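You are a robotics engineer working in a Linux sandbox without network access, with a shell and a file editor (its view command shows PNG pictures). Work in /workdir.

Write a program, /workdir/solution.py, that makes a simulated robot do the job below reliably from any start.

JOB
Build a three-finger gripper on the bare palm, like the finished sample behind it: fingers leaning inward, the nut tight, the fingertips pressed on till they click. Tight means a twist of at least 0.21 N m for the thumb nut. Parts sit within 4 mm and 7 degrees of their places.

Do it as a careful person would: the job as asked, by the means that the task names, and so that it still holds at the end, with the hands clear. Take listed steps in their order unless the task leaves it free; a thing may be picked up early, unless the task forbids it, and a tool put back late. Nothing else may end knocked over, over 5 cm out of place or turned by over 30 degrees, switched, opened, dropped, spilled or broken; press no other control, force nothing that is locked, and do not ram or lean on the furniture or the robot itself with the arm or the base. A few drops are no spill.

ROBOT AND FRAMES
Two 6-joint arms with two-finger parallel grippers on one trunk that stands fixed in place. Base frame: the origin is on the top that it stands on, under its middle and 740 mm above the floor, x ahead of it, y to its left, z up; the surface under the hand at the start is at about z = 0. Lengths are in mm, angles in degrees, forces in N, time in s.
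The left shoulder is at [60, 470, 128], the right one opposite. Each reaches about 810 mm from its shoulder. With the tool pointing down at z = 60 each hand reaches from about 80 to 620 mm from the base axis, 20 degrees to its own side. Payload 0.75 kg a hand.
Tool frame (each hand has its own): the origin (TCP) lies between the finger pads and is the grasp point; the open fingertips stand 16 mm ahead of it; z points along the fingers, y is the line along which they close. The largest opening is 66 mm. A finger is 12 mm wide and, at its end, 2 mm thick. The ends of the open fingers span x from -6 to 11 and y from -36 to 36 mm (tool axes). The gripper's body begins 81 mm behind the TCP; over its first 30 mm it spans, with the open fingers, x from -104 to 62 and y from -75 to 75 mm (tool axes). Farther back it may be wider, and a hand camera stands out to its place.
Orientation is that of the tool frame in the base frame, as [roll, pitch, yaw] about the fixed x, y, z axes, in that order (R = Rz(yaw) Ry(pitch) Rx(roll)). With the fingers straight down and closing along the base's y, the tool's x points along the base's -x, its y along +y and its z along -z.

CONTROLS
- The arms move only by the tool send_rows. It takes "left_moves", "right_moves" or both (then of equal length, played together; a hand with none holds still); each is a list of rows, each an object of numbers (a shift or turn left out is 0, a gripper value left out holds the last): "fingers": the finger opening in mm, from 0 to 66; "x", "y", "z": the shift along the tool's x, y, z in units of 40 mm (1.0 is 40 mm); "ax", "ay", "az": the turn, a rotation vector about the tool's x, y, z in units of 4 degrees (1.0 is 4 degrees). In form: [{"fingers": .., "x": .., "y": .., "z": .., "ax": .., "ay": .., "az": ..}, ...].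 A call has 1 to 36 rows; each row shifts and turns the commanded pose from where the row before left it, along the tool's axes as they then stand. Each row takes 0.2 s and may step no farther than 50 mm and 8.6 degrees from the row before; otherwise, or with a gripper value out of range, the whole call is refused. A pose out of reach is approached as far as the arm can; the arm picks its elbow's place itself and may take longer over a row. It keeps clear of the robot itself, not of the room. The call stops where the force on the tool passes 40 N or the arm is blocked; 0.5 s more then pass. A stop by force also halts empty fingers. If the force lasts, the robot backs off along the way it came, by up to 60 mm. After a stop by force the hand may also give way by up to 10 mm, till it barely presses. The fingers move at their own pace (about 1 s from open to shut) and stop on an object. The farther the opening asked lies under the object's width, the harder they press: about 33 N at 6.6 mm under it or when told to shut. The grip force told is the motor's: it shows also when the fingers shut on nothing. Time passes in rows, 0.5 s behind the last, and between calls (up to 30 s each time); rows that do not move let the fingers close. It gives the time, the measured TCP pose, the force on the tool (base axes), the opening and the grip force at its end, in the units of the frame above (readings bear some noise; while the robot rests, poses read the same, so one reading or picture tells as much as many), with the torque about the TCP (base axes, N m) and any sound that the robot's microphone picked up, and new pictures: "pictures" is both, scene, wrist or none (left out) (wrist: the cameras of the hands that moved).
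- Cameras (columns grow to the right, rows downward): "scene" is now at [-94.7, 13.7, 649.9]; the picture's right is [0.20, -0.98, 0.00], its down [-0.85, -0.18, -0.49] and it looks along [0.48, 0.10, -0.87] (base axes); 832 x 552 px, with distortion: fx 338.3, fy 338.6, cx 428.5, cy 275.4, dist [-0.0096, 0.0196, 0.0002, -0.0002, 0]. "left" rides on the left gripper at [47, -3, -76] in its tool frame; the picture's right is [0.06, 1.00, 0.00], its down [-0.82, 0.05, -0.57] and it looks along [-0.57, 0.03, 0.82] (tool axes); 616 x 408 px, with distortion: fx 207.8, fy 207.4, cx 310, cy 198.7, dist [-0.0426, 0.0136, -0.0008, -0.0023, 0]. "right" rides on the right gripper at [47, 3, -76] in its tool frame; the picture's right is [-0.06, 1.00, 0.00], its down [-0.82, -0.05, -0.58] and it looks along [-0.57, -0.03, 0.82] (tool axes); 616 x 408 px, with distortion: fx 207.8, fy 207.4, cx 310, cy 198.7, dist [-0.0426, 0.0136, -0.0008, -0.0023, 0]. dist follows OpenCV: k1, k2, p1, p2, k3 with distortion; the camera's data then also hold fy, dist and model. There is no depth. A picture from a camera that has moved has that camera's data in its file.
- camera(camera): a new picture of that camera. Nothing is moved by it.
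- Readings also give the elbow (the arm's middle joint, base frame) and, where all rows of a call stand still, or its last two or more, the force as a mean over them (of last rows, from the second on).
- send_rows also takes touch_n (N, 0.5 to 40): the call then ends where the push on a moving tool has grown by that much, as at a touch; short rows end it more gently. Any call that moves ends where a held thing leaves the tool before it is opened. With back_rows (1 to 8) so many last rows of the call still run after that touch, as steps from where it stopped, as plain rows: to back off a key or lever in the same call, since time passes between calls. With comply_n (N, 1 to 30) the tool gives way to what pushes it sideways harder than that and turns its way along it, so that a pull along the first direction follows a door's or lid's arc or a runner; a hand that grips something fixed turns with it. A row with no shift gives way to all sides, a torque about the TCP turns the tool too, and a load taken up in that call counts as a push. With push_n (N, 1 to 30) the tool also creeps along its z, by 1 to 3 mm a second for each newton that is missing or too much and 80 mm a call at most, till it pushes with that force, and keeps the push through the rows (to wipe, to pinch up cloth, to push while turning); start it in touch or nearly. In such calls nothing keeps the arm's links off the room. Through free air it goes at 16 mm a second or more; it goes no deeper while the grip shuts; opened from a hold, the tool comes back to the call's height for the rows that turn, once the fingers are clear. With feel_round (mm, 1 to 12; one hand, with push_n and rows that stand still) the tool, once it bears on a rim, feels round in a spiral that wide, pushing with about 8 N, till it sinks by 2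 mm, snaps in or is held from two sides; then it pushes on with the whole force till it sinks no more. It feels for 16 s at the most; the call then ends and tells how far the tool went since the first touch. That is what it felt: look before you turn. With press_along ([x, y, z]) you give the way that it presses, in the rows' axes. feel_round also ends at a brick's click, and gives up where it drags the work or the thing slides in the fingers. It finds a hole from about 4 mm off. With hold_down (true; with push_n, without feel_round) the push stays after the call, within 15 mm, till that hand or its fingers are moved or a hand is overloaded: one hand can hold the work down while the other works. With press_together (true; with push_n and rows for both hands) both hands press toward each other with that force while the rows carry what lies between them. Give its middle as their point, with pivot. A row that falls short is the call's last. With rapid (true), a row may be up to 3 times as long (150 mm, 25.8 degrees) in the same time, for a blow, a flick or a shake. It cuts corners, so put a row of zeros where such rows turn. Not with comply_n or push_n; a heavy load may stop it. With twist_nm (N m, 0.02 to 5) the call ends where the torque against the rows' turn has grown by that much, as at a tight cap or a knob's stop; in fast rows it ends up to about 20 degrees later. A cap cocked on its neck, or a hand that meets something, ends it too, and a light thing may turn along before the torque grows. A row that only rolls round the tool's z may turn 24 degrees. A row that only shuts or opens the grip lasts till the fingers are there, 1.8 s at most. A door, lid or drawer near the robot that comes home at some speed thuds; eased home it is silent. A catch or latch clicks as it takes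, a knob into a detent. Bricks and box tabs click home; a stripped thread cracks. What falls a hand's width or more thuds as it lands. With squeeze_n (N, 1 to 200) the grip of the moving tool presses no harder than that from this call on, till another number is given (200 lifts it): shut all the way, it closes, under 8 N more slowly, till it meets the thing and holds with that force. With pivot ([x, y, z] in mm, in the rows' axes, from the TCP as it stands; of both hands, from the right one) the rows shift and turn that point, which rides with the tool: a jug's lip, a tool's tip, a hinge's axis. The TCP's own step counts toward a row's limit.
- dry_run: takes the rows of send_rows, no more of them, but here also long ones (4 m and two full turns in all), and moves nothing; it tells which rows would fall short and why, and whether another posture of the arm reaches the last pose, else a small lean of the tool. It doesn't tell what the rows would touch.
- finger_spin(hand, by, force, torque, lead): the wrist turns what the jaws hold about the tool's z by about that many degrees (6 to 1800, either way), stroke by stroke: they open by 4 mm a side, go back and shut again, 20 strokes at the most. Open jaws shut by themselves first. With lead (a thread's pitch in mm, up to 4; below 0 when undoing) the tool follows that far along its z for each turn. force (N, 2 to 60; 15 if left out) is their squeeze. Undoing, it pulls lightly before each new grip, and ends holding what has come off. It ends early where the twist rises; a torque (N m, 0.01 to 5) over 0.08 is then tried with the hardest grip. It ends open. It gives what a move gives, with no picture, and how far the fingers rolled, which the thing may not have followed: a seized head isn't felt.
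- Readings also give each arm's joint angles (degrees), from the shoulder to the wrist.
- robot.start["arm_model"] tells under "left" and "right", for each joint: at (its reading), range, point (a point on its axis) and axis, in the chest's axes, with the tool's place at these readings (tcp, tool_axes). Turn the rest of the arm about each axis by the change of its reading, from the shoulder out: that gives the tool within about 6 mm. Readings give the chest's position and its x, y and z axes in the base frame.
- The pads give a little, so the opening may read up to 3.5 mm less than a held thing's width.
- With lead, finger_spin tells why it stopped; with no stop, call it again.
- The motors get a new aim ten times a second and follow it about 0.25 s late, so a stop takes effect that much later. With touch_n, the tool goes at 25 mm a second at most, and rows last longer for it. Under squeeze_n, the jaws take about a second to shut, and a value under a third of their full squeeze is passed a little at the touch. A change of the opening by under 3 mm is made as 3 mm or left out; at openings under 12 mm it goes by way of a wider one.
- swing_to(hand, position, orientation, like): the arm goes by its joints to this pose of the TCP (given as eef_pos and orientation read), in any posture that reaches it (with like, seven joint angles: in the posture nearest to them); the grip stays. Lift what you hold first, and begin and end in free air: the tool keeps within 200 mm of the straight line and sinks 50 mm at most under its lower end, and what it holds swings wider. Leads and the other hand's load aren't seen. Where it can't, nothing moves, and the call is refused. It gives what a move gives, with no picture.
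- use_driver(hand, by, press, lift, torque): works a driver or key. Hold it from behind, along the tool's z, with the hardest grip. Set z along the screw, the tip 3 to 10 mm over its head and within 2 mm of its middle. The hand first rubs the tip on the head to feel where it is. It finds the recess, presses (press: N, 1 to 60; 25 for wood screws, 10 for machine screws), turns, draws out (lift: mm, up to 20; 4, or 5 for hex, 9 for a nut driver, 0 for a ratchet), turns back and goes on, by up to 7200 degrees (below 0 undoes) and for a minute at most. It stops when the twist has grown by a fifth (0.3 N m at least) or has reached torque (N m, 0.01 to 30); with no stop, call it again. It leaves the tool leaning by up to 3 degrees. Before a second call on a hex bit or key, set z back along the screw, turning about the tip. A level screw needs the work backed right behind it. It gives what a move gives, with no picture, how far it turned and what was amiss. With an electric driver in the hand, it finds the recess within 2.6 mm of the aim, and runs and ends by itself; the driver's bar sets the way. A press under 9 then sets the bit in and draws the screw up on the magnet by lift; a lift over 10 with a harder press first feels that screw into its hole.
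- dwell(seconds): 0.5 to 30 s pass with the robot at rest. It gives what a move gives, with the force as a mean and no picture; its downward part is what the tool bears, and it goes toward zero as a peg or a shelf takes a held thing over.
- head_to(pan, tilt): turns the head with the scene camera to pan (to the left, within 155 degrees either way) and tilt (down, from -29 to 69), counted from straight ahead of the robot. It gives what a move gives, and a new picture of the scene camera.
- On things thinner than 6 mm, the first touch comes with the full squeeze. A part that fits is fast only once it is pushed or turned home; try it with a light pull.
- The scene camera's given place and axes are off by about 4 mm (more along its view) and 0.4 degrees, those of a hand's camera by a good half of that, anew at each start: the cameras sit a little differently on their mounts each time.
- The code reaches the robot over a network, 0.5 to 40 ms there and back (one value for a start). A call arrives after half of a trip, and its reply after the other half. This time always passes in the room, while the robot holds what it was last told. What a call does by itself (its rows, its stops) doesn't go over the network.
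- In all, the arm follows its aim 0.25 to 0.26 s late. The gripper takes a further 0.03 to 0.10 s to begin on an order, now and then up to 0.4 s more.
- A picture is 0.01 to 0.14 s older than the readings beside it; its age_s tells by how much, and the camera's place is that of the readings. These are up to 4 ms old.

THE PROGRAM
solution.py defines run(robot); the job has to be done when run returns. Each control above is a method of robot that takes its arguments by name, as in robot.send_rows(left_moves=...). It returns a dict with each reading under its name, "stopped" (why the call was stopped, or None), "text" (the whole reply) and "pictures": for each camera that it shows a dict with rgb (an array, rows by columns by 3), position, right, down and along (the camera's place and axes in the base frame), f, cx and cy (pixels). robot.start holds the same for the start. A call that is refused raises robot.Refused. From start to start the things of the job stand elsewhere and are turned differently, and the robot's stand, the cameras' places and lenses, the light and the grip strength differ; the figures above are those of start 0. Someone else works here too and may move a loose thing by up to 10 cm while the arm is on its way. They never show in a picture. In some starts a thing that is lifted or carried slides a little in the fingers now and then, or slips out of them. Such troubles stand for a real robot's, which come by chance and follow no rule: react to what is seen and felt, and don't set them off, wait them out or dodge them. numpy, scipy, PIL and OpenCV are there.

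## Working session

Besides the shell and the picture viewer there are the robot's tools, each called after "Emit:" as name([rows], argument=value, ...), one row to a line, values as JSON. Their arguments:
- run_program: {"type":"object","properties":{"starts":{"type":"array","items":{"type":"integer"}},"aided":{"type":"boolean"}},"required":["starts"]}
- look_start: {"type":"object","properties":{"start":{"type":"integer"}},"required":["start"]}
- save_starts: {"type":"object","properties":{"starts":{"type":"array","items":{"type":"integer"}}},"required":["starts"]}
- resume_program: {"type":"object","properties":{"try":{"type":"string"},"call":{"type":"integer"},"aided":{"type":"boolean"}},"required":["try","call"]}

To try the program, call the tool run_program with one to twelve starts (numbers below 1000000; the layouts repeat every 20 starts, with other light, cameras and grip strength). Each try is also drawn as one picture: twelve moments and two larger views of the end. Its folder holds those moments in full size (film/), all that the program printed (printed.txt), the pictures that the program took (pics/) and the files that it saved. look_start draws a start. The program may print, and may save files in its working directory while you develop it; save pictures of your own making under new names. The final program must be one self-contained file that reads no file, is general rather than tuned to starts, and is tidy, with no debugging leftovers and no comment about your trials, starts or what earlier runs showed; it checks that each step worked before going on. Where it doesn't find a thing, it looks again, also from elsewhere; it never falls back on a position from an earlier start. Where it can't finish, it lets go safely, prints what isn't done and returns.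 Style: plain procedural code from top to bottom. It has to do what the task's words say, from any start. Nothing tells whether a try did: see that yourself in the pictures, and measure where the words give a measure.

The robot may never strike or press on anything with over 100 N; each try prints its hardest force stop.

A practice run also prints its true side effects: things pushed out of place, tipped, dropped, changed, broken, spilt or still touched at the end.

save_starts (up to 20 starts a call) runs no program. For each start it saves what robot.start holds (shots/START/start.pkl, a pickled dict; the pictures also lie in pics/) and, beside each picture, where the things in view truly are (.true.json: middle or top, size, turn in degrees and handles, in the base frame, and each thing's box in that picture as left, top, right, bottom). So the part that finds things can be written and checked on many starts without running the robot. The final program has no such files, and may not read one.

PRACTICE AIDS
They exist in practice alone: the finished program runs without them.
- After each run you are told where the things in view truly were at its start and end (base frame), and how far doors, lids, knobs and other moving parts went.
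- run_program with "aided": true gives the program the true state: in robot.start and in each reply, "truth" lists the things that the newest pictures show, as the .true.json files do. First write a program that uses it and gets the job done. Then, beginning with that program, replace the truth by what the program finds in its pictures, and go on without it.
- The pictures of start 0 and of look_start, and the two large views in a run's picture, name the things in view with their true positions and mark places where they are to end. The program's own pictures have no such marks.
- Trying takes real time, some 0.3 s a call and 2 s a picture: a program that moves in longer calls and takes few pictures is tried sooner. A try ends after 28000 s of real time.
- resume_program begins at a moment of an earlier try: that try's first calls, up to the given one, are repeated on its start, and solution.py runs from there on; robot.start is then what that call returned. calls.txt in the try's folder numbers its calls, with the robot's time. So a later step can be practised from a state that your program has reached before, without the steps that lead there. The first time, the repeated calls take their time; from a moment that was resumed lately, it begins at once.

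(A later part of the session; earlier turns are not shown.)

```bash
cd /workdir; cat src/f_paths.py src/g_look.py src/g_seats.py
```

```text
# ---------------------------------------------------------------- keeping clear

def jaws_at(tool, opening):
    return [(jaw, tool @ shift(y=side * opening / 2)) for side, jaw in JAWS.items()]


def cloud_of(bodies):
    return np.vstack([place(pose, shape.skin) for shape, pose in bodies])


def gap(bodies, cloud):
    """The least distance from these bodies to the points, as far as it is under 40 mm."""
    least = 40.0
    for shape, pose in bodies:
        near = place(inv(pose), cloud[norm(cloud - place(pose, shape.middle), axis=1) < shape.radius + least])
        for faces in shape.planes if len(near) else ():
            least = min(least, (near @ faces[:, :3].T + faces[:, 3]).max(1).min())
    return least


def lowest(bodies):
    return min(place(pose, shape.corners)[:, 2].min() for shape, pose in bodies)


def clearance(arm, q, opening, cloud, load=()):
    """How near the arm comes to the table or the points. The load is bodies in the tool's frame."""
    elbow, wrist, tool = links(arm, q)
    bodies = [(HAND, tool)] + jaws_at(tool, opening) + moved(load, tool)
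    forearm = wrist - elbow
    high = cloud[cloud[:, 2] > min(elbow[2], wrist[2]) - 90]
    along = np.clip((high - elbow) @ forearm / (forearm @ forearm), 0, 1)
    beside = norm(high - elbow - along[:, None] * forearm, axis=1).min(initial=100) - 42
    return min(gap(bodies, cloud), lowest(bodies), beside)


def held_parts(cell):
    return [arm.held for arm in cell.arms.values() if arm.held]


def all_but(cell, things):
    """The bodies on the table besides these."""
    return bodies_of(without(cell.things, things + held_parts(cell)))


def raised(arm, q, height):
    """Joint angles that hold the tool that much higher: straight above if the arm reaches there."""
    tool = shift(z=height) @ links(arm, q)[2]
    if room_in_joints(arm, tool) > 5:
        return joints(arm, tool)
    return q + [0, -height / 8, 0, 0, np.clip(height / 8, 0, max(0, arm.high[4] - 6 - q[4])) * (abs(q[3]) < 30), 0]


def travel(cell, arm, goal, unseen=()):
    """Takes the tool to the goal by the lowest way that is clear of the known things and of the unseen bodies."""
    other = cell.arms["left" if arm.side == "right" else "right"]
    cloud = cloud_of(all_but(cell, []) + [*unseen, (HAND, tool_pose(other))] + jaws_at(tool_pose(other), other.opening))
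    load = [(arm.held.shape, arm.grip)] if arm.held else []
    start, end = arm.q + arm.bias, joints(arm, goal)
    room_at_start, room_at_end = (clearance(arm, q, arm.opening, cloud, load) - 3 for q in (start, end))

    def margin(way):
        """By how much the way falls short of the room that it should have; infinitely where it nearly touches."""
        least = 0.0
        for a, b in zip([start] + way, way):
            for t in np.linspace(0, 1, int(norm((b - a) * [8, 9, 6, 4, 4, 2]) / 18) + 2):
                q = a + t * (b - a)
                room = clearance(arm, q, arm.opening, cloud, load)
                if room < min(room_at_start + norm(q - start) / 2, room_at_end + norm(q - end) / 2, 6):
                    return -np.inf
                least = min(least, room - min(room_at_start + 1.5 * norm(q - start), room_at_end + 1.5 * norm(q - end), 25))
        return least

    drawn_in = [np.r_[q[0], -5, 95, 0, 85, q[5]] for q in (start, end)]
    ways = [[end]] + [[raised(arm, start, up), raised(arm, end, down), end]
                      for up, down in ((30, 30), (70, 30), (30, 70), (70, 70), (130, 70), (70, 130), (130, 130), (200, 200))]
    ways += [[raised(arm, start, up), *drawn_in, raised(arm, end, up), end] for up in (40, 120)]
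    margins = []
    for way in ways:
        margins.append(margin(way))
        if margins[-1] > -2:
            break
    if max(margins) == -np.inf:
        raise Trouble(f"the {arm.side} arm has no clear way")
    move_joints(arm, ways[int(np.argmax(margins))])


def park(cell, arm):
    """Takes the arm out of the scene camera's view of the table and out of the other arm's way."""
    goal = shift(300, arm.shoulder[1], 280) @ DOWN
    if norm(miss_of(arm, goal, np.zeros(3))) > 40:
        travel(cell, arm, goal)


def clear_for(cell, arm):
    for other in without(cell.arms.values(), [arm]):
        park(cell, other)


# ---------------------------------------------------------------- looking

def scene_view(cell, pan=0, tilt=64):
    picture = cell.robot.head_to(pan=pan, tilt=tilt)["pictures"]["scene"]
    hands = [body for arm in cell.arms.values() for body in [(HAND, tool_pose(arm))] + jaws_at(tool_pose(arm), arm.opening)]
    return make_view(picture, cell.scene_error @ camera_pose(picture), hands)


def wrist_view(arm, close=True):
    """A view from the hand's camera. Close by, in the hand's shadow, white looks like any grey."""
    picture = play(arm, [{}], pictures="wrist")["pictures"][arm.side]
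    view = make_view(picture, tool_pose(arm) @ arm.mount, jaws_at(tool_pose(arm), arm.opening))
    if close:
        view.colours["white"] = view.colours["grey"]
    return view


def of_kind(cell, kind):
    return [thing for thing in cell.things if thing.kind == kind]


def with_load(cell, thing):
    """The thing and all that it carries."""
    return [thing] + [part for other in cell.things if other.on is thing for part in with_load(cell, other)]


def mounted(cell, kind):
    return [thing for thing in with_load(cell, cell.palm) if thing.kind == kind]


def loose(cell, kind):
    return without(of_kind(cell, kind), mounted(cell, kind))


def missing(cell, kind):
    return WANTED[kind] - len(of_kind(cell, kind))


def forget(cell, thing):
    cell.things = without(cell.things, with_load(cell, thing))


def shift_all(cell, thing, change):
    for part in with_load(cell, thing):
        part.pose = change @ part.pose


def track(cell, view, thing, doubt, reach, yaws=(0,)):
    """Fits a thing and its load near where they were last seen. The reach is in mm."""
    group = with_load(cell, thing)
    pivot = shift(*middle_of(thing))
    guesses = [moved(bodies_of(group), pivot @ turn("z", yaw) @ inv(pivot)) for yaw in yaws]
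    pixels = int(min(64, 2 + span(view, pivot, reach)))
    fit = best_fit(view, guesses, all_but(cell, group), doubt, pixels, keep=2)
    fit.change = fit.pose @ inv(thing.pose)
    return fit


def tops_for(cell, kind):
    """Where a part of that kind may lie besides the table: only one whose turn has come can have fallen."""
    due = cell.palm and kind in ORDER and not any(open_seats(cell, earlier) for earlier in ORDER[:ORDER.index(kind)])
    return [thing for thing in cell.things if thing.kind in TOPS and due]


def add_stand(cell, view, pose):
    """Adds the stand with the finished sample on it, fitted anew now that the sample is known to hide its back."""
    guesses = [[(SHAPES["stand"], pose @ turn("z", yaw))] for yaw in range(-15, 16, 5)]
    fit = best_fit(view, guesses, [(SHAPES["sample"], pose)], (8, 8, 0.5, 0.3, 0.3, 2), 10, keep=len(guesses))
    stand = make_thing("stand", fit.pose)
    cell.things += [stand, make_thing("sample", fit.pose, stand)]


def find_missing(cell, view):
    """Adds what shows of the missing things."""
    for kind in WANTED:
        for holder in of_kind(cell, "holder") if kind == "finger" and missing(cell, kind) else ():
            standing = fingers_in(view, holder, without(cell.things, with_load(cell, holder)[1:]))
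            new = [finger for finger in standing if times_refuted(cell.refuted[kind], finger.pose, finger.shape) < 2
                   and all(norm((finger.pose - other.pose)[:3, 3]) > 15 for other in of_kind(cell, kind))]
            cell.things += new[:missing(cell, kind)]
        count = missing(cell, kind)
        for fit in search(view, kind, cell.things, count, tops_for(cell, kind), cell.refuted[kind]) if count else ():
            if kind == "stand":
                add_stand(cell, view, fit.pose)
            else:
                cell.things.append(make_thing(kind, fit.pose))


def survey(cell):
    """Finds from the scene camera what has moved or is not yet known."""
    for arm in cell.arms.values():
        park(cell, arm)
    for pan, tilt in ((0, 64), (35, 60), (-35, 60)):
        view = scene_view(cell, pan, tilt)
        if pan == 0:
            review(cell, view)
        find_missing(cell, view)
        if not any(missing(cell, kind) for kind in WANTED):
            break
    if not of_kind(cell, "palm"):
        raise Trouble("the palm is not in sight")
    cell.palm = of_kind(cell, "palm")[0]


def review(cell, view):
    """Follows the palm, and forgets the loose things that no longer show where they were."""
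    for palm in of_kind(cell, "palm"):
        fit = track(cell, view, palm, (80, 80, 0.2, 0.1, 0.1, 12), 120, range(-50, 51, 10))
        if fit.share > 0.4 and (norm((fit.pose - palm.pose)[:2, 3]) > 6 or abs(to_step(fit.change)[5]) > 6):
            shift_all(cell, palm, fit.change)
    for thing in without(cell.things, held_parts(cell)):
        if thing.on is None and thing.kind in WANTED and thing.kind not in ("palm", "stand"):
            fit = track(cell, view, thing, (5, 5, 0.5, 0.3, 0.3, 3), 12)
            if fit.cover < 0.75 * FILL[thing.kind] or fit.share < 0.35 or not on_table(thing):
                forget(cell, thing)


def look_around(cell):
    """Looks with the hands' cameras for parts that are hidden from the scene camera."""
    for arm in cell.arms.values():
        for x, share in ((300, 0.2), (420, 0.45), (140, 0.4), (300, 0.8)):
            if not arm.held and any(missing(cell, kind) for kind in ORDER):
                spot = np.array([x, share * arm.shoulder[1], 270])
                travel(cell, arm, shift(*spot) @ turn("z", heading(spot - arm.shoulder)) @ turn("y", -15) @ DOWN)
                find_missing(cell, wrist_view(arm, close=False))
        park(cell, arm)


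# ---------------------------------------------------------------- calibration

def calibrate_mount(arm, view):
    """How the camera sits on the hand, from where the jaws show; and the share of their edges that agrees."""
    nominal = view.pose @ inv(arm.mount) @ arm.nominal_mount
    jaws = [(Record(**{**vars(jaw), "planes": []}), pose) for jaw, pose in view.hand]
    bare = Record(**{**vars(view), "hand": [], "pose": nominal, "back": inv(nominal)})
    fits = [fit_edges(bare, jaws, [], nominal, (2, 2, 2, 0.25, 0.25, 0.25), np.r_[start, 0, 0, 0], (7, 5, 3, 2, 1.5, 1.5))
            for start in itertools.product((0, -3, 3), (0, -3, 3), (-2, 2))]
    fit = max(fits, key=lambda fit: fit.share)
    return to_step(inv(nominal) @ inv(fit.change) @ nominal), fit.share


def viewpoint(cell, arm, spot, outward, sideways, roll, unseen=()):
    """A pose from which the hand's camera sees the spot and its surroundings, leaning and rolled about as asked, or None."""
    cloud = cloud_of([*all_but(cell, []), *unseen])
    for lean in range(outward, 61, 8):
        for distance in (105, 140, 180, 220):
            pose = (shift(*spot) @ turn("z", heading(spot - arm.shoulder)) @ turn("y", -lean) @ turn("x", sideways)
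                    @ turn("z", roll) @ DOWN @ shift(-25, 0, -distance))
            if room_in_joints(arm, pose) > 12 and clearance(arm, joints(arm, pose), 66, cloud) > 35:
                return pose
    return None


def solve_biases(cell, sights, seen_from_scene):
    """Sets the joints' offsets and the palm's pose that agree best with all its sights. Returns the worst misfit."""
    def misfits(values):
        palm = seen_from_scene @ shift(*values[12:14]) @ turn("z", values[14])
        biases = dict(zip(cell.arms, (values[:6], values[6:12])))
        each = [to_step(inv(palm) @ links(arm, q + biases[arm.side])[2] @ arm.mount @ seen) for arm, q, seen in sights]
        return np.r_[(np.array(each) / [0.7, 0.7, 0.7, 0.25, 0.25, 0.25]).ravel(), values[:12] / 2.5, values[12:] / [7, 7, 3]]

    solution = least_squares(misfits, np.zeros(15))
    for arm, bias in zip(cell.arms.values(), (solution.x[:6], solution.x[6:12])):
        arm.bias = bias
    cell.palm.pose = seen_from_scene @ shift(*solution.x[12:14]) @ turn("z", solution.x[14])
    return abs(solution.fun[:-15]).max()


def calibrate(cell):
    """The joints' readings are some degrees off. Each hand looks at the palm from several sides to learn by how much."""
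    seen_from_scene, sights = levelled(cell.palm.pose), []
    for arm in cell.arms.values():
        mounts = []
        set_jaws(arm, 66)
        for outward, sideways, roll in ((10, 0, 0), (-10, 0, -90), (40, 20, 0), (40, -20, 30), (0, 0, 110)):
            goal = viewpoint(cell, arm, place(cell.palm.pose, PALM_TOP * UP), outward, sideways, roll)
            if goal is None:
                continue
            travel(cell, arm, goal)
            view = wrist_view(arm)
            mounts.append(calibrate_mount(arm, view))
            best = max(share for _, share in mounts)
            arm.mount = arm.nominal_mount @ from_step(np.median([step for step, share in mounts if share > best - 0.08], axis=0))
            fit = track(cell, view, cell.palm, (20, 20, 20, 4, 4, 6), 50, (-5, 0, 5))
            if fit.share < 0.55:
                raise Trouble("the palm is not where it was seen")
            sights.append((arm, arm.q, view.back @ fit.pose))
            if solve_biases(cell, sights, seen_from_scene) > 7:
                raise Trouble("the sights of the palm disagree")
        park(cell, arm)
    error = shift(*(cell.palm.pose - seen_from_scene)[:3, 3])
    cell.scene_error = error @ cell.scene_error
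    for thing in cell.things:
        if thing.kind not in ("palm", "mast", "base"):
            thing.pose = error @ thing.pose
    cell.calibrated = True


# ---------------------------------------------------------------- seats

def make_seats(cell, kind, places):
    """Those of the places that are free. Each is a host, a pose in it, and the height at which a part enters."""
    seats = [Record(kind=kind, host=host, offset=offset, entry=entry) for host, offset, entry in places]
    parts = [part for part in of_kind(cell, kind) if part.on]
    return [seat for seat in seats if all(norm((part.pose - seat_pose(seat))[:3, 3]) > 15 for part in parts)]


def seat_pose(seat):
    return seat.host.pose @ seat.offset


def open_seats(cell, kind):
    """The free seats of the gripper for that kind of part."""
    places = {"knuckle": [(cell.palm, turn("z", yaw) @ shift(48.5, 0, PALM_TOP - 12), 12) for yaw in (0, 120, 240)],
              "plate": [(cell.palm, shift(z=PALM_TOP), STUD_TOP - PALM_TOP)],
              "nut": [(cell.palm, shift(z=PALM_TOP + 22), STUD_TOP - PALM_TOP - 22)],
              "finger": [(knuckle, shift(z=20), 18) for knuckle in mounted(cell, "knuckle")],
              "tip": [(finger, shift(PEG_X, 0, 89), 9) for finger in mounted(cell, "finger")]}
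    return make_seats(cell, kind, places[kind])


def open_slots(cell):
    return make_seats(cell, "finger", [(holder, slot @ turn("z", way), 18)
                                       for holder in of_kind(cell, "holder") for slot in SLOTS for way in (0, 180)])
```

```bash
cd /workdir; cat src/h_grasps.py src/i_handle.py
```

```text
# ---------------------------------------------------------------- choosing grasps

# Where the jaws can take each part: a frame in the part whose y is the closing line, the part's width there,
# how far the jaws' ends may reach past that line (best first), and how much worse that place is than the best.
GRIPS = {
    "knuckle": [(shift(z=28), 24.0, (8.5, 6), 0), (shift(z=28) @ turn("z", 90), 24.2, (8.5, 6), 0)],
    "finger": [(shift(-6, 0, 56), 18.0, (8.5, 5), 0),
               (shift(-5, 0, 50) @ turn("y", -10.3) @ turn("z", 90), 20.0, (8.5, 5), 1),
               (shift(z=23) @ turn("z", 90), 24.4, (5,), 6)],
    "plate": [(shift(z=15.5), 23.8, (6.5,), 0), (shift(z=2.7), 58.0, (6,), 6)],
    "nut": [(shift(z=10.5), 29.6, (7,), 0), (shift(z=8.5), 29.6, (3,), 3)],
    "tip": [(shift(z=14), 22.0, (8.5, 6), 0)],
}
STAND_OFF = 55


def grasps_of(kind):
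    """The ways to hold a part: each with the tool's pose in the part's frame."""
    shape, grasps = SHAPES[kind], []
    for frame, width, depths, cost in GRIPS[kind]:
        for depth, pitch, flip in itertools.product(depths, range(-165 if shape.period else 0, 181, 15), (0, 180)):
            pose = frame @ turn("y", pitch) @ DOWN @ turn("z", flip) @ shift(-3.3, 0, depth - 16.5)
            if gap([(HAND, pose)] + jaws_at(pose, width + 8), shape.skin) > 1:
                grasps.append(Record(number=len(grasps), pose=pose, width=width, pitch=pitch, cost=cost + (depths[0] - depth) / 2))
    return grasps


GRASPS = {kind: grasps_of(kind) for kind in GRIPS}


def strain(arm, grasp, pose, rise):
    """How awkward it is for the arm to hold a part at that pose and to lift it; infinite where it can't."""
    tool = pose @ grasp.pose
    if tool[2, 2] > -0.45 or abs(tool[2, 1]) > 0.3:
        return np.inf
    room = min(room_in_joints(arm, each) for each in (tool, shift(z=rise) @ tool, tool @ shift(z=-STAND_OFF)))
    if room < 6:
        return np.inf
    q, steps = joints(arm, tool), [to_step(inv(failed) @ tool) for failed in arm.failed]
    failures = sum(norm(step[:3]) < 20 and norm(step[3:]) < 25 for step in steps)
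    cost = (angle_between(tool[:3, 2], -UP) / 28) ** 2 + (max(0, 32 - room) / 14) ** 2 + abs(q[3]) / 90 + abs(q[5]) / 150
    return cost + 4 * failures if failures < 2 else np.inf


def elbow_room(arm, grasp, pose, rise, cloud):
    tool = pose @ grasp.pose
    stops = (tool, tool @ shift(z=-25), tool @ shift(z=-STAND_OFF), shift(z=rise) @ tool)
    return min(clearance(arm, joints(arm, each), grasp.width + 14, cloud) for each in stops)


def best_hold(arm, grasp, poses, rise, cloud):
    """Of several poses of a part, the best for this grasp, and its cost."""
    best = Record(cost=np.inf, pose=None)
    for cost, pose in sorted(((strain(arm, grasp, pose, rise), pose) for pose in poses), key=lambda pair: pair[0]):
        if cost >= best.cost:
            break
        room = elbow_room(arm, grasp, pose, rise, cloud)
        cost += max(0, 8 - room) / 4
        if room > 1.5 and cost < best.cost:
            best = Record(cost=cost, pose=pose)
    return best


def holds(cell, thing, poses, rise, among=None):
    """For each arm and grasp that can hold the thing in one of these poses: the best such pose and its cost."""
    found, cloud = {}, cloud_of(all_but(cell, [thing]))
    cloud = cloud[norm(cloud - poses[0][:3, 3], axis=1) < 330]
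    for side, number in sorted(among or itertools.product(cell.arms, range(len(GRASPS[thing.kind])))):
        hold = best_hold(cell.arms[side], GRASPS[thing.kind][number], poses, rise, cloud)
        if hold.pose is not None:
            found[side, number] = hold
    return found


def best_carry(thing, starts, ends, seat=None, extra=0.0):
    """The cheapest arm and grasp that serve at both ends."""
    grasps = GRASPS[thing.kind]
    return cheapest(Record(thing=thing, side=side, grasp=grasps[number], seat=seat, start=start.pose, end=ends[side, number].pose,
                           cost=start.cost + 1.5 * ends[side, number].cost + grasps[number].cost + extra)
                    for (side, number), start in starts.items() if (side, number) in ends)


def free_spots(cell, thing):
    """Places on the table between the arms with room round them, best first."""
    cloud = cloud_of(all_but(cell, [thing]))[:, :2]
    spots = []
    for x, y in itertools.product(range(120, 421, 20), range(-200, 201, 20)):
        room = norm(cloud - [x, y], axis=1).min() - thing.shape.radius
        far = max(norm(arm.shoulder[:2] - [x, y]) for arm in cell.arms.values())
        if room > 25:
            spots.append((far - 4 * min(room, 60), np.array([x, y])))
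    chosen = []
    for _, spot in sorted(spots, key=lambda pair: pair[0]):
        if all(norm(spot - other) > 70 for other in chosen):
            chosen.append(spot)
    return chosen[:4]


def cheapest(carries):
    return min(carries, key=lambda carry: carry.cost, default=Record(cost=np.inf))


def starts_of(cell, thing):
    """The holds in which the thing can be taken, or the one in which it is held."""
    for side, arm in cell.arms.items():
        if arm.held is thing:
            return {(side, arm.grasp.number): Record(cost=0.0, pose=thing.pose)}
    return holds(cell, thing, alike(thing.kind, thing.pose), 35)


def ends_at(cell, thing, seat):
    return holds(cell, thing, alike(seat.kind, seat_pose(seat)), seat.entry + 25)


def plan(cell, things, seats):
    """The best next carry: one of the things to one of the seats, else to a place where it can be taken better.

    Such a place is a free spot of the table or, for a finger that lies, a slot of the holder.
    """
    starts = [(thing, starts_of(cell, thing)) for thing in things]
    ends = [(seat, ends_at(cell, things[0], seat)) for seat in seats]
    best = cheapest(best_carry(thing, start, end, seat) for thing, start in starts for seat, end in ends)
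    if best.cost > 9 and things[0].kind == "finger":
        slots = [(seat, ends_at(cell, things[0], seat)) for seat in open_slots(cell) if things[0].on is None]
        best = cheapest([best, *moves_between_seats(cell, starts, ends),
                         *(best_carry(thing, start, end, seat, 8) for thing, start in starts for seat, end in slots)])
        ends += [(seat, {key: Record(cost=hold.cost + 5, pose=hold.pose) for key, hold in end.items()}) for seat, end in slots]
    for thing, start in starts:
        if best.cost > 8.5 and start:
            best = detour(cell, thing, start, [end for _, end in ends], best)
    if best.cost == np.inf:
        best = cheapest(carry for thing, start in starts for carry in tumbles(cell, thing, start, thing.pose[2, 2] + 0.4))
    return best


def moves_between_seats(cell, starts, ends):
    """A finger can move on from a seat that is easier to fill."""
    for finger in () if held_parts(cell) else mounted(cell, "finger"):
        here = starts_of(cell, finger)
        refill = cheapest(best_carry(thing, start, here) for thing, start in starts).cost
        yield from (best_carry(finger, here, end, seat, refill + 3) for seat, end in ends)


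def detour(cell, thing, start, ends, best):
    """A carry to a place on the table from which the thing can go on, if that beats the best so far."""
    useful = set().union(*ends)
    for spot, rest in itertools.product(free_spots(cell, thing), steady_rests(thing.kind)):
        for yaw in range(0, 360, 45) if thing.shape.period or abs(rest[2, 2]) < 0.99 else [0]:
            poses = alike(thing.kind, shift(*spot) @ turn("z", yaw) @ rest)
            there = holds(cell, thing, poses, 35, start)
            if useful and best_carry(thing, start, there).cost + 3 < best.cost:
                between = holds(cell, thing, poses, 35, useful)
                onward = cheapest(best_carry(thing, between, end) for end in ends).cost
                best = cheapest([best, best_carry(thing, start, there, None, onward + 3)])
            if best.cost < 8.5:
                return best
    return best


def tumbles(cell, thing, start, upright):
    """Carries that end just over the table, steady or not, with the thing's z pointing up by at least that much."""
    cloud, spots = cloud_of(all_but(cell, [thing])), free_spots(cell, thing)[:2]
    for (side, number), lean in itertools.product(start, range(-60, 61, 15)):
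        grasp, tool = GRASPS[thing.kind][number], turn("y", lean) @ DOWN
        pose = tool @ inv(grasp.pose)
        foot = lowest([(thing.shape, pose)])
        lift = max(-foot, 6 - lowest([(HAND, tool), *jaws_at(tool, grasp.width)]))
        if pose[2, 2] >= upright and lift + foot < 40:
            poses = [shift(*spot, lift) @ turn("z", yaw) @ pose for spot in spots for yaw in range(0, 360, 45)]
            end = best_hold(cell.arms[side], grasp, poses, 35, cloud)
            yield best_carry(thing, start, {(side, number): end}, None, 40 * (1 - pose[2, 2]) + (lift + foot) / 3)


# ---------------------------------------------------------------- taking and putting down

PADS = np.array([3.3, 0.0, 8.0])
JAW_END = np.array([3.3, 0.0, 16.5])
# How far and toward which side the hand may lean when it pushes a part along.
LEANS = [(0, 0), *itertools.product((22, 44), range(0, 360, 45))]


def shows(thing, fit):
    return fit.share + 0.4 * min(1, fit.cover / FILL[thing.kind]) > 0.78


def refute(cell, thing):
    cell.refuted[thing.kind].append(middle_of(thing))
    forget(cell, thing)
    raise Trouble(f"the {thing.kind} is not where it was seen")


def fit_hosted(cell, view, thing):
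    """Fits a part that stands in the holder or in a seat, after its host."""
    if thing.on.kind != "holder":
        return track(cell, view, thing, (4, 4, 3, 3, 3, 4), 10)
    fit = track(cell, view, thing.on, (12, 12, 3, 1, 1, 4), 22, range(-8, 9, 4))
    if shows(thing.on, fit):
        shift_all(cell, thing.on, fit.change)
    return track(cell, view, thing, (2, 2, 1, 2, 2, 3), 3)


def first_look(cell, arm, thing):
    """Finds a part from near by. One that may have fallen is tried in all the ways and places that it can lie."""
    view, upright = wrist_view(arm), bool(thing.on) or thing.pose[2, 2] > 0.95 and on_table(thing)
    if thing.on:
        fit = fit_hosted(cell, view, thing)
    else:
        yaws = (0,) if upright and not thing.shape.period else (-20, -10, 0, 10, 20)
        fit = track(cell, view, thing, (12, 12, 0.2, 0.7, 0.7, 8) if on_table(thing) else (8, 8, 5, 5, 5, 8), 25, yaws)
        if thing.kind in LOOK_ALIKES:
            fit = fit_alike(view, thing.kind, fit.pose, all_but(cell, [thing]), not on_table(thing))
    if not upright or fit.share < (0.45 if thing.on else 0.6):
        for other in search(view, thing.kind, without(cell.things, [thing]), 1, tops_for(cell, thing.kind)):
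            if other.share > max(0.55, fit.share + 0.05 * upright) and norm((other.pose - thing.pose)[:2, 3]) < 150:
                fit, thing.on = other, None
    if not shows(thing, fit):
        refute(cell, thing)
    thing.pose, thing.examined = fit.pose, True


def approach(cell, carry):
    """Brings the open hand before the part and looks at it. Says whether the planned grasp still serves."""
    arm, thing, grasp = cell.arms[carry.side], carry.thing, carry.grasp
    thing.pose = carry.start
    set_jaws(arm, grasp.width + 20)
    travel(cell, arm, thing.pose @ grasp.pose @ shift(z=-STAND_OFF))
    first_look(cell, arm, thing)
    thing.pose = min(alike(thing.kind, thing.pose), key=lambda pose: norm(to_step(inv(carry.start) @ pose)[3:]))
    change = to_step(inv(carry.start) @ thing.pose)
    return (norm(change[:3]) < 30 and norm(change[3:]) < 30 and room_in_joints(arm, thing.pose @ grasp.pose) > 3
            and elbow_room(arm, grasp, thing.pose, 35, cloud_of(all_but(cell, [thing]))) > 0)


def pick(cell, carry):
    arm, thing, grasp = cell.arms[carry.side], carry.thing, carry.grasp
    arm.failed.append(thing.pose @ grasp.pose)
    move_straight(arm, thing.pose @ grasp.pose @ shift(z=-26))
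    fit = track(cell, wrist_view(arm), thing, (2, 2, 0.3, 0.7, 0.7, 2), 5)
    if not shows(thing, fit):
        refute(cell, thing)
    thing.pose = fit.pose
    move_straight(arm, thing.pose @ grasp.pose @ shift(z=-11))
    nudge(arm, thing.pose @ grasp.pose @ shift(z=-5), PADS)
    nudge(arm, thing.pose @ grasp.pose, PADS)
    settle(arm, thing.pose @ grasp.pose, PADS, along=2.5, tries=2)
    if norm(miss_of(arm, thing.pose @ grasp.pose, PADS)[:3]) > 8:
        raise Trouble(f"the {arm.side} hand does not get to the {thing.kind}")
    tool = tool_pose(arm)
    set_jaws(arm, 0)
    if not grasp.width - 6 < arm.opening < grasp.width + 3:
        opening = arm.opening
        set_jaws(arm, grasp.width + 20)
        move_straight(arm, tool @ shift(z=-STAND_OFF))
        raise Trouble(f"the jaws shut to {opening:.0f} mm on the {thing.kind}")
    arm.held, arm.grasp, arm.grip, arm.mishaps = thing, grasp, squared(inv(tool) @ thing.pose, grasp), 0
    thing.on = None
    arm.failed.pop()
    move_straight(arm, shift(z=35) @ tool, 6)
    see_grip(arm, wrist_view(arm))


def squared(grip, grasp):
    """The pose of a part in the hand once the jaws have centred it and turned it square to them."""
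    slip = to_step(grip @ grasp.pose)
    return from_step(slip * [1, 0, 1, 0, 1, 0]) @ inv(grasp.pose)


def see_grip(arm, view):
    """Corrects where the held part is in the hand, and hides it from further use of the picture."""
    thing, tool = arm.held, tool_pose(arm)
    pads = tool @ shift(*PADS)
    fit = best_fit(view, [[(thing.shape, tool @ arm.grip)]], [], (1, 0.5, 1, 0.7, 2, 0.7), 3, tool)
    if fit.share < 0.7:
        guesses = [[(thing.shape, pads @ turn("y", pitch) @ inv(pads) @ tool @ arm.grip)] for pitch in range(-24, 25, 6)]
        slipped = best_fit(view, guesses, [], (4, 0.5, 4, 0.7, 5, 0.7), 24, tool, keep=5)
        fit = slipped if slipped.share > fit.share + 0.07 else fit
    if fit.share < 0.35:
        raise Trouble(f"the {thing.kind} does not show in the hand")
    arm.grip, thing.pose = inv(tool) @ fit.pose, fit.pose
    view.hand.append((thing.shape, thing.pose))


def let_go(arm):
    """Opens the jaws a little and draws them straight back."""
    thing = arm.held
    thing.pose = tool_pose(arm) @ arm.grip
    set_jaws(arm, arm.grasp.width + 14)
    arm.held = None
    move_straight(arm, tool_pose(arm) @ shift(z=-35), 8)
    return thing


def put_down(cell, arm, pose):
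    travel(cell, arm, shift(z=25) @ pose @ inv(arm.grip))
    with contextlib.suppress(Trouble):
        see_grip(arm, wrist_view(arm))
    middle = place(arm.grip, arm.held.shape.middle)
    settle(arm, shift(z=6) @ pose @ inv(arm.grip), middle, across=3, along=2, tries=3)
    settle(arm, shift(z=-1) @ pose @ inv(arm.grip), middle, across=3, along=1.8, tries=2)
    thing = let_go(arm)
    thing.pose, thing.examined = at_rest(thing.kind, shift(*(thing.pose - pose)[:2, 3]) @ pose), False


def lay_down(cell, arm):
    """Puts what the hand holds on a free spot of the table."""
    carry = cheapest(tumbles(cell, arm.held, starts_of(cell, arm.held), -1))
    if carry.cost == np.inf:
        raise Trouble(f"there is no place for the {arm.held.kind}")
    put_down(cell, arm, carry.end)


def examine(cell, thing):
    """Looks at a part from the side from which the least of it is hidden."""
    points, others = place(thing.pose, thing.shape.skin), all_but(cell, [thing])

    def in_sight(arm, goal):
        return 1 - np.mean(np.any([hidden(points, (goal @ arm.mount)[:3, 3], *body, -2) for body in others], axis=0))

    ways = [(arm, viewpoint(cell, arm, middle_of(thing), outward, sideways, 0))
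            for arm in cell.arms.values() for outward, sideways in ((20, 0), (-5, 0), (45, 0), (20, 25), (20, -25))]
    ways = [(arm, goal) for arm, goal in ways if goal is not None]
    if not ways:
        forget(cell, thing)
        raise Trouble(f"the {thing.kind} is out of reach")
    arm, goal = max(ways, key=lambda way: in_sight(*way) - norm(way[1][:3, 3] - middle_of(thing)) / 600)
    clear_for(cell, arm)
    set_jaws(arm, 66)
    travel(cell, arm, goal)
    first_look(cell, arm, thing)


def shoves(cell, thing):
    """The ways to push a part along with shut jaws, each as the tool's poses, with its cost."""
    cloud = cloud_of(all_but(cell, [thing]))
    cloud = cloud[norm(cloud - middle_of(thing), axis=1) < 330]
    own, middle = place(thing.pose, thing.shape.skin), middle_of(thing)
    for way in range(0, 360, 30):
        ahead = turn("z", way)[:3, 0]
        rooms = [gap(moved(bodies_of([thing]), shift(*length * ahead + 4 * UP)), cloud) for length in (0, 15, 30, 45, 60)]
        if min(rooms[1:]) < min(rooms[0], 3) - 2:
            continue
        start = middle - ahead * (((middle - own) @ ahead).max() + 14)
        start[2] = max(own[:, 2].min() + 8, middle[2] - 3)
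        end = (middle + 60 * ahead)[:2]
        merit = (norm(cloud[:, :2] - end, axis=1) - cloud[:, 2] / 4).min(initial=60) - max(0, norm(end - [280, 0]) - 200) / 4
        for arm, (lean, side), roll in itertools.product(cell.arms.values(), LEANS, range(0, 360, 90)):
            tool = shift(*start) @ turn("z", side) @ turn("y", lean) @ turn("z", way - side + roll) @ DOWN @ shift(*-JAW_END)
            poses = [tool @ shift(z=-45)] + [shift(*length * ahead) @ tool for length in (0, 25, 50, 70)]
            if min(room_in_joints(arm, pose) for pose in poses) > 12:
                yield Record(arm=arm, poses=poses, cost=lean / 5 - merit, cloud=cloud)


def shove(cell, thing):
    """Pushes a part that no grasp can take toward free room."""
    for way in sorted(shoves(cell, thing), key=lambda way: way.cost):
        arm, own = way.arm, place(thing.pose, thing.shape.skin)
        if (all(clearance(arm, joints(arm, pose), 0, way.cloud) > 3 for pose in way.poses)
                and all(clearance(arm, joints(arm, pose), 0, own) > 2 for pose in way.poses[:2])):
            clear_for(cell, arm)
            set_jaws(arm, 0)
            travel(cell, arm, way.poses[0])
            forget(cell, thing)
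            settle(arm, way.poses[1], JAW_END, across=3, tries=2)
            move_straight(arm, way.poses[-1], 8)
            move_straight(arm, way.poses[-1] @ shift(z=-45), 8)
            raise Trouble(f"the {thing.kind} had to be pushed clear")
    raise Trouble(f"no grasp brings the {thing.kind} to its place")
```

```bash
cd /workdir; cat src/j_mount.py src/k_job.py
```

```text
# ---------------------------------------------------------------- mounting

def see_host(cell, view, host):
    """Corrects the pose of what stands on the table under the host, and of the host on it."""
    root = host
    while root.on:
        root = root.on
    fit = track(cell, view, root, (3, 3, 2, 1, 1, 2), 5)
    for reach, yaws in ((8, range(-9, 10, 3)), (40, range(-32, 33, 4))):
        if fit.share < 0.65:
            fit = max(fit, track(cell, view, root, (reach, reach, 2, 1, 1, 3), reach, yaws), key=lambda fit: fit.share)
    if fit.share < 0.45:
        raise Trouble(f"the {root.kind} is not where it was seen")
    shift_all(cell, root, fit.change)
    fit = fit_edges(view, bodies_of([host]), all_but(cell, [host]), shift(*middle_of(host)), (0.7, 0.7, 0.5, 0.4, 0.4, 1))
    if fit.share > 0.5:
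        shift_all(cell, host, fit.change)


def over_seat(carry, height):
    """The tool's pose that holds the part in line with its seat, that high over it."""
    return shift(*carry.aside, height) @ seat_pose(carry.seat) @ carry.spin @ inv(carry.arm.grip)


def offset_from_seat(carry):
    return (tool_pose(carry.arm) @ carry.arm.grip - seat_pose(carry.seat))[:3, 3]


def see_both(cell, carry):
    view = wrist_view(carry.arm)
    see_grip(carry.arm, view)
    see_host(cell, view, carry.seat.host)


def lower(carry, height):
    nudge(carry.arm, over_seat(carry, height), carry.arm.grip[:3, 3])
    return offset_from_seat(carry)[2]


def line_up(cell, carry, aside):
    """Brings the held part down to just over its seat in steady steps, which the joints follow best."""
    arm, entry = carry.arm, carry.seat.entry
    carry.aside = aside
    if offset_from_seat(carry)[2] < entry + 20:
        move_straight(arm, shift(z=entry + 26 - offset_from_seat(carry)[2]) @ tool_pose(arm), 8)
    see_both(cell, carry)
    move_straight(arm, over_seat(carry, entry + 26))
    move_straight(arm, over_seat(carry, entry + 17))
    for _ in range(3):
        if offset_from_seat(carry)[2] > entry + 10:
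            lower(carry, max(entry + 7, offset_from_seat(carry)[2] - 6))
    see_both(cell, carry)
    lower(carry, entry + 3)
    if norm(offset_from_seat(carry)[:2] - aside) > 0.8:
        lower(carry, min(offset_from_seat(carry)[2], entry + 3) - 1)


def enter(cell, carry, depth):
    """Lowers the held part that far into or onto its seat.

    On the rim it is shifted under a light push; if that fails, it is lifted and lined up anew, at last a little aside.
    The height at which it met the rim tells how far the camera misjudges its distance.
    """
    arm, entry, misjudged = carry.arm, carry.seat.entry, np.zeros(2)
    for aside in ((0, 0), (0, 0), (0, 0), (1, 0), (-0.5, 0.9), (-0.5, -0.9)):
        line_up(cell, carry, misjudged + aside)
        free, touches = min(arm.force[2], 3), 0
        for _ in range(8):
            push = arm.force[2] - free
            touches += push > 4
            if push > 14 or touches > 3:
                break
            if lower(carry, offset_from_seat(carry)[2] - np.clip(4.5 - 0.7 * push, -1, 4.5)) < entry - depth:
                return
        ray = tool_pose(arm)[:3, :3] @ (arm.grip[:3, 3] - arm.mount[:3, 3])
        misjudged = 0.7 * np.clip(offset_from_seat(carry)[2] - entry, -3, 3) * ray[:2] / min(ray[2], -0.6 * norm(ray))
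    raise Trouble(f"the {carry.seat.kind} does not go in")


def sink(carry):
    """Lowers a part that has entered till it bears on its seat."""
    for _ in range(10):
        height = lower(carry, max(offset_from_seat(carry)[2] - 6, -4))
        if height < 0 or carry.arm.force[2] > (6 if height < 2 else 14):
            break


def press_on(cell, carry):
    """Pushes the held tip onto its peg till it clicks. Only while it has missed the peg may it be lifted again."""
    arm = carry.arm
    for aside in ((0, 0), (0, 0), (1.5, 0), (-0.8, 1.3), (-0.8, -1.3)):
        line_up(cell, carry, np.array(aside))
        arm.clicked = False
        for _ in range(16):
            height = lower(carry, offset_from_seat(carry)[2] - 4)
            if arm.clicked or height < -6 or arm.force[2] > (18 if height > 7 else 30):
                break
        carry.thing.fast = arm.clicked
        if not arm.clicked and height < 7:
            see_both(cell, carry)
        if arm.clicked or height < 7 and norm(offset_from_seat(carry)[:2]) < 3.5 and arm.held.pose[2, 2] > 0.98:
            return
    raise Trouble("the tip does not go onto its peg")


def fit_seat(cell, view, thing, seat):
    """Looks for the part in its seat, else at any height over it; says whether it shows there and whether it sits in it."""
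    for heights in ([0], range(0, int(seat.entry) + 1, 3)):
        guesses = [[(thing.shape, seat_pose(seat) @ shift(z=height))] for height in heights]
        fit = best_fit(view, guesses, all_but(cell, [thing]), (0.5, 0.5, 1.5, 1, 1, 2), 3, keep=4)
        fit.off = to_step(inv(seat_pose(seat)) @ fit.pose)
        inside = silhouette(view, [(thing.shape, fit.pose)]) > silhouette(view, view.hand, 1)
        fit.cover = view.colours[thing.shape.colour][inside].sum() / (inside.sum() + 30)
        fit.shows = fit.share > 0.42 and fit.cover > 0.25 and norm(fit.off[:2]) < 4
        fit.sits = fit.shows and (thing.kind in ("nut", "tip") or fit.off[2] < 4.5 and norm(fit.off[3:5]) < 5)
        if fit.sits and fit.share > 0.68:
            break
    return fit


def take_as_seated(thing, seat, fit):
    thing.pose, thing.on = seat_pose(seat) @ from_step(fit.off * [0.5, 0.5, 0, 0, 0, 0.5]), seat.host


def check_seated(cell, arm, thing, seat):
    """Makes sure from a picture that the part sits in its seat; only then does it count as mounted."""
    view = wrist_view(arm)
    see_host(cell, view, seat.host)
    fit = fit_seat(cell, view, thing, seat)
    if not fit.sits:
        forget(cell, thing)
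        raise Trouble(f"the {thing.kind} does not sit in its seat")
    take_as_seated(thing, seat, fit)


def mount(cell, carry):
    arm, seat = cell.arms[carry.side], carry.seat
    carry.arm, carry.spin, carry.aside = arm, inv(seat_pose(seat)) @ carry.end, np.zeros(2)
    travel(cell, arm, over_seat(carry, seat.entry + 26))
    if seat.kind == "tip":
        press_on(cell, carry)
    elif seat.kind == "nut":
        enter(cell, carry, 4)
    else:
        enter(cell, carry, 5)
        sink(carry)
    check_seated(cell, arm, let_go(arm), seat)


def press_home(cell, tip):
    """Pushes with shut jaws on a tip that sits on its peg but has not clicked."""
    here = starts_of(cell, tip)
    carry = best_carry(tip, here, here)
    if carry.cost == np.inf:
        raise Trouble("no hand reaches the tip")
    arm = cell.arms[carry.side]

    def over_tip(height):
        goal = carry.start @ carry.grasp.pose
        return shift(*place(tip.pose, (0, 0, 27 + height)) - place(goal, JAW_END)) @ goal

    clear_for(cell, arm)
    set_jaws(arm, 30)
    travel(cell, arm, over_tip(40))
    see_host(cell, wrist_view(arm), tip.on)
    set_jaws(arm, 0)
    move_straight(arm, over_tip(26))
    move_straight(arm, over_tip(16))
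    arm.clicked = False
    for _ in range(16):
        height = (tool_pose(arm) - over_tip(0))[2, 3]
        tip.fast = arm.clicked or arm.force[2] > 28
        if tip.fast or height < -8:
            break
        nudge(arm, over_tip(height - 4), JAW_END)
    move_straight(arm, over_tip(40), 8)
    if not tip.fast:
        forget(cell, tip)
        raise Trouble("the tip is not on its peg")


# ---------------------------------------------------------------- the nut

PITCH = 1.25
SWEEP = 140
TIGHT = 0.21
# The wrist's own friction adds about this much to a reading of its twist.
WRIST_DRAG = 0.04
# The TCP's height over the nut's foot at which only the jaws' flat ends hold it. Deeper in, it works its way out.
NUT_REACH = 21.5
# Told to shoulder and elbow, this bears down on the nut with some newtons, which keeps the palm from turning along.
BEAR_DOWN = np.array([0, 1.5, 0.65, 0, 0, 0])


def over_stud(cell, arm, height):
    """The tool's pose, pointing down, with its last joint at zero, that high over the nut's seat."""
    spot = place(cell.palm.pose, (0, 0, PALM_TOP + 22 + height))
    return shift(*spot) @ turn("z", heading(spot - arm.shoulder)) @ DOWN


def see_nut(cell, arm, nut):
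    """How high over its seat the nut is on the stud."""
    view, seat = wrist_view(arm), shift(z=PALM_TOP + 22)
    see_host(cell, view, cell.palm)
    guesses = [[(nut.shape, cell.palm.pose @ seat @ shift(z=height))] for height in range(0, 16, 3)]
    fit = best_fit(view, guesses, all_but(cell, [nut]), (0.3, 0.3, 2, 0.5, 0.5, 1), 2)
    if fit.share < 0.4 or fit.cover < 0.5:
        forget(cell, nut)
        raise Trouble("the nut is not on the stud")
    height = (fit.pose - cell.palm.pose @ seat)[2, 3]
    nut.pose = cell.palm.pose @ seat @ shift(z=height)
    return height


def centre_on_nut(cell, arm, height):
    """Sets the open jaws round the nut, with the wrist's last axis on the stud's and no joint about to slip."""
    for over in (25, 14):
        move_straight(arm, over_stud(cell, arm, height + NUT_REACH + over))
    for over in (7, 1):
        nudge(arm, over_stud(cell, arm, height + NUT_REACH + over), np.zeros(3))
    settle(arm, over_stud(cell, arm, height + NUT_REACH), across=1.0, along=2.5, tries=2)
    shift_command(arm, -arm.slack)


def centred(cell, arm, height):
    miss = miss_of(arm, over_stud(cell, arm, height + NUT_REACH), np.zeros(3))
    return norm(miss[:2]) < 3 and abs(miss[2]) < 4.5


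def is_tight(twists):
    """Judged by the three highest twists felt, with some to spare unless many tries have got no more."""
    snug = sorted(twist for twist in twists if twist > 0.1)
    return len(snug) > 2 and np.mean(snug[-3:]) > TIGHT + (0.05 if len(snug) < 20 else 0.01)


def stroke(cell, arm, height, twists):
    """Turns the nut on by one sweep of the wrist, in short steps near the plate, and notes the twists felt."""
    roll(arm, -SWEEP - arm.q[5])
    set_jaws(arm, 0)
    if not 24 < arm.opening < 32:
        raise Trouble(f"the jaws shut to {arm.opening:.0f} mm on the nut")
    shift_command(arm, BEAR_DOWN)
    for _ in range(30):
        if is_tight(twists) or arm.q[5] > SWEEP - 10 or not centred(cell, arm, height):
            break
        snug = twists[-1] > 0.07 or max(twists) > 0.15
        roll(arm, 4 if snug else min(20 if height < 3 else 70, SWEEP - arm.q[5]))
        twists.append(arm.twist - WRIST_DRAG)
    shift_command(arm, -BEAR_DOWN)
    set_jaws(arm, 42)


def tighten(cell, nut):
    """Runs the nut down its thread and tightens it."""
    arm = min(cell.arms.values(), key=lambda arm: norm(arm.shoulder - nut.pose[:3, 3]))
    clear_for(cell, arm)
    set_jaws(arm, 42)
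    travel(cell, arm, over_stud(cell, arm, 56))
    height, twists = see_nut(cell, arm, nut), [0.0]
    for _ in range(14):
        centre_on_nut(cell, arm, height)
        for _ in range(3):
            if not is_tight(twists) and centred(cell, arm, height):
                stroke(cell, arm, height, twists)
                height = max(0, height - PITCH * SWEEP / 180)
        roll(arm, -arm.q[5])
        move_straight(arm, over_stud(cell, arm, 56), 8)
        height = see_nut(cell, arm, nut)
        twists = twists if height < 3 else [0.0]
        nut.fast = is_tight(twists)
        if nut.fast:
            return
    raise Trouble("the nut does not get tight")


# ---------------------------------------------------------------- the job

MOST_STEPS = 70
MOST_TROUBLES = 20


def make_cell(robot):
    cell = Record(robot=robot, arms={side: make_arm(robot, side) for side in ("left", "right")}, scene_error=np.eye(4))
    cell.things = [make_thing("mast", np.eye(4))] + [make_thing("base", shift(*arm.shoulder[:2])) for arm in cell.arms.values()]
    cell.palm, cell.calibrated, cell.refuted = None, False, {kind: [] for kind in WANTED}
    return cell


def carry_one(cell, kind):
    """Mounts one part of that kind, or brings one nearer to being mounted. Fingers that lie need the most room and go first."""
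    things = held_parts(cell) or [thing for thing in loose(cell, kind) if kind == "finger" and not thing.on] or loose(cell, kind)
    if not things:
        raise Trouble(f"no loose {kind} is in sight")
    carry = plan(cell, things, open_seats(cell, things[0].kind))
    if carry.cost == np.inf:
        if held_parts(cell):
            raise Trouble(f"the {things[0].kind} can't go on as it is held")
        (shove if things[0].examined else examine)(cell, things[0])
        return
    arm = cell.arms[carry.side]
    clear_for(cell, arm)
    if not arm.held:
        if not approach(cell, carry):
            return
        pick(cell, carry)
    if carry.seat:
        mount(cell, carry)
    else:
        put_down(cell, arm, carry.end)


def next_step(cell):
    """Does the first thing that is not yet done. Returns False when there is none."""
    for kind in ORDER:
        for thing in mounted(cell, kind):
            if kind in ("nut", "tip") and not thing.fast and not held_parts(cell):
                (tighten if kind == "nut" else press_home)(cell, thing)
                return True
        if open_seats(cell, kind):
            carry_one(cell, kind)
            return True
    return False


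def inspect(cell):
    """Looks the gripper over with a hand's camera: what sits in its seats, what is gone, what lies loose on the palm."""
    arm = min(cell.arms.values(), key=lambda arm: norm(arm.shoulder - cell.palm.pose[:3, 3]) + 1000 * bool(arm.held))
    clear_for(cell, arm)
    set_jaws(arm, 66)
    views, lost = [], missing(cell, "finger") or missing(cell, "tip")
    unseen = [(SHAPES["sample"], cell.palm.pose @ shift(z=-40))] if lost and mounted(cell, "nut") else []
    for outward, sideways, roll in ((10, 0, 0), (-10, 0, -90), (0, 0, 110)):
        goal = viewpoint(cell, arm, place(cell.palm.pose, PALM_TOP * UP), outward, sideways, roll, unseen)
        if goal is not None:
            travel(cell, arm, goal, unseen)
            views.append(wrist_view(arm))
            see_host(cell, views[-1], cell.palm)
            views[-1].palm = cell.palm.pose
    for view in views:
        change = cell.palm.pose @ inv(view.palm)
        view.pose, view.back, view.hand = change @ view.pose, view.back @ inv(change), moved(view.hand, change)
    for kind in ORDER if views else ():
        for thing in mounted(cell, kind):
            seat = Record(host=thing.on, offset=inv(thing.on.pose) @ thing.pose, entry=12)
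            bare = len(with_load(cell, thing)) == 1 and not (kind in ("knuckle", "plate") and mounted(cell, "nut"))
            if bare and not (kind == "nut" and thing.fast) and not any(fit_seat(cell, view, thing, seat).sits for view in views):
                forget(cell, thing)
        for seat in open_seats(cell, kind) if missing(cell, kind) else ():
            thing = make_thing(kind, None)
            fit = max((fit_seat(cell, view, thing, seat) for view in views), key=lambda fit: fit.shows + fit.share)
            if fit.shows and fit.share > 0.55 and missing(cell, kind):
                cell.things.append(thing)
                thing.pose = fit.pose
                if fit.sits:
                    take_as_seated(thing, seat, fit)
        for view in views:
            fits = search(view, kind, cell.things, missing(cell, kind), tops_for(cell, kind)) if missing(cell, kind) else []
            cell.things += [make_thing(kind, fit.pose) for fit in fits if fit.share > 0.5]
    park(cell, arm)


def back_off(cell):
    """Gets both hands away from the work; what is still held stays held."""
    for arm in cell.arms.values():
        play(arm, [{}])
        if arm.held and abs(arm.opening - arm.grasp.width) > 6:
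            forget(cell, arm.held)
            arm.held = None
        if not arm.held and 4 < arm.opening < 38:
            set_jaws(arm, arm.opening + 10)
        if tool_pose(arm)[2, 3] < 230:
            move_joints(arm, [raised(arm, arm.q + arm.bias, 45)], 8)


def take_stock(cell):
    """Finds out where everything is, at the start and after a trouble."""
    back_off(cell)
    survey(cell)
    if not cell.calibrated:
        calibrate(cell)
    for arm in cell.arms.values():
        arm.mishaps += 1
        if arm.held and arm.mishaps > 1:
            lay_down(cell, arm)
            park(cell, arm)
    if any(missing(cell, kind) for kind in ORDER):
        inspect(cell)
        look_around(cell)
    for kind in WANTED:
        if missing(cell, kind):
            cell.refuted[kind].clear()


def build(cell):
    """Works through the job, taking stock anew after each trouble."""
    troubles, upset = 0, True
    for _ in range(MOST_STEPS):
        try:
            if upset:
                take_stock(cell)
                upset = False
            if not next_step(cell):
                inspect(cell)
                if not next_step(cell):
                    return
        except (Trouble, cell.robot.Refused) as trouble:
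            print("Trouble:", trouble)
            troubles, upset = troubles + 1, True
            if troubles > MOST_TROUBLES:
                return


def stand_clear(cell):
    """Puts on the table what is still held and takes both hands away."""
    for _ in range(3):
        try:
            back_off(cell)
            for arm in sorted(cell.arms.values(), key=lambda arm: bool(arm.held)):
                if arm.held:
                    lay_down(cell, arm)
                park(cell, arm)
            return
        except (Trouble, cell.robot.Refused) as trouble:
            print("Trouble:", trouble)


def report(cell):
    undone = []
    for kind in ORDER:
        done = [thing for thing in mounted(cell, kind) if thing.fast or kind not in ("nut", "tip")] if cell.palm else []
        if len(done) < WANTED[kind]:
            undone.append(f"{kind} ({len(done)} of {WANTED[kind]} done)")
    print("Not done: " + ", ".join(undone) if undone else "The gripper is built.")


def run(robot):
    cell = make_cell(robot)
    build(cell)
    stand_clear(cell)
    report(cell)
```

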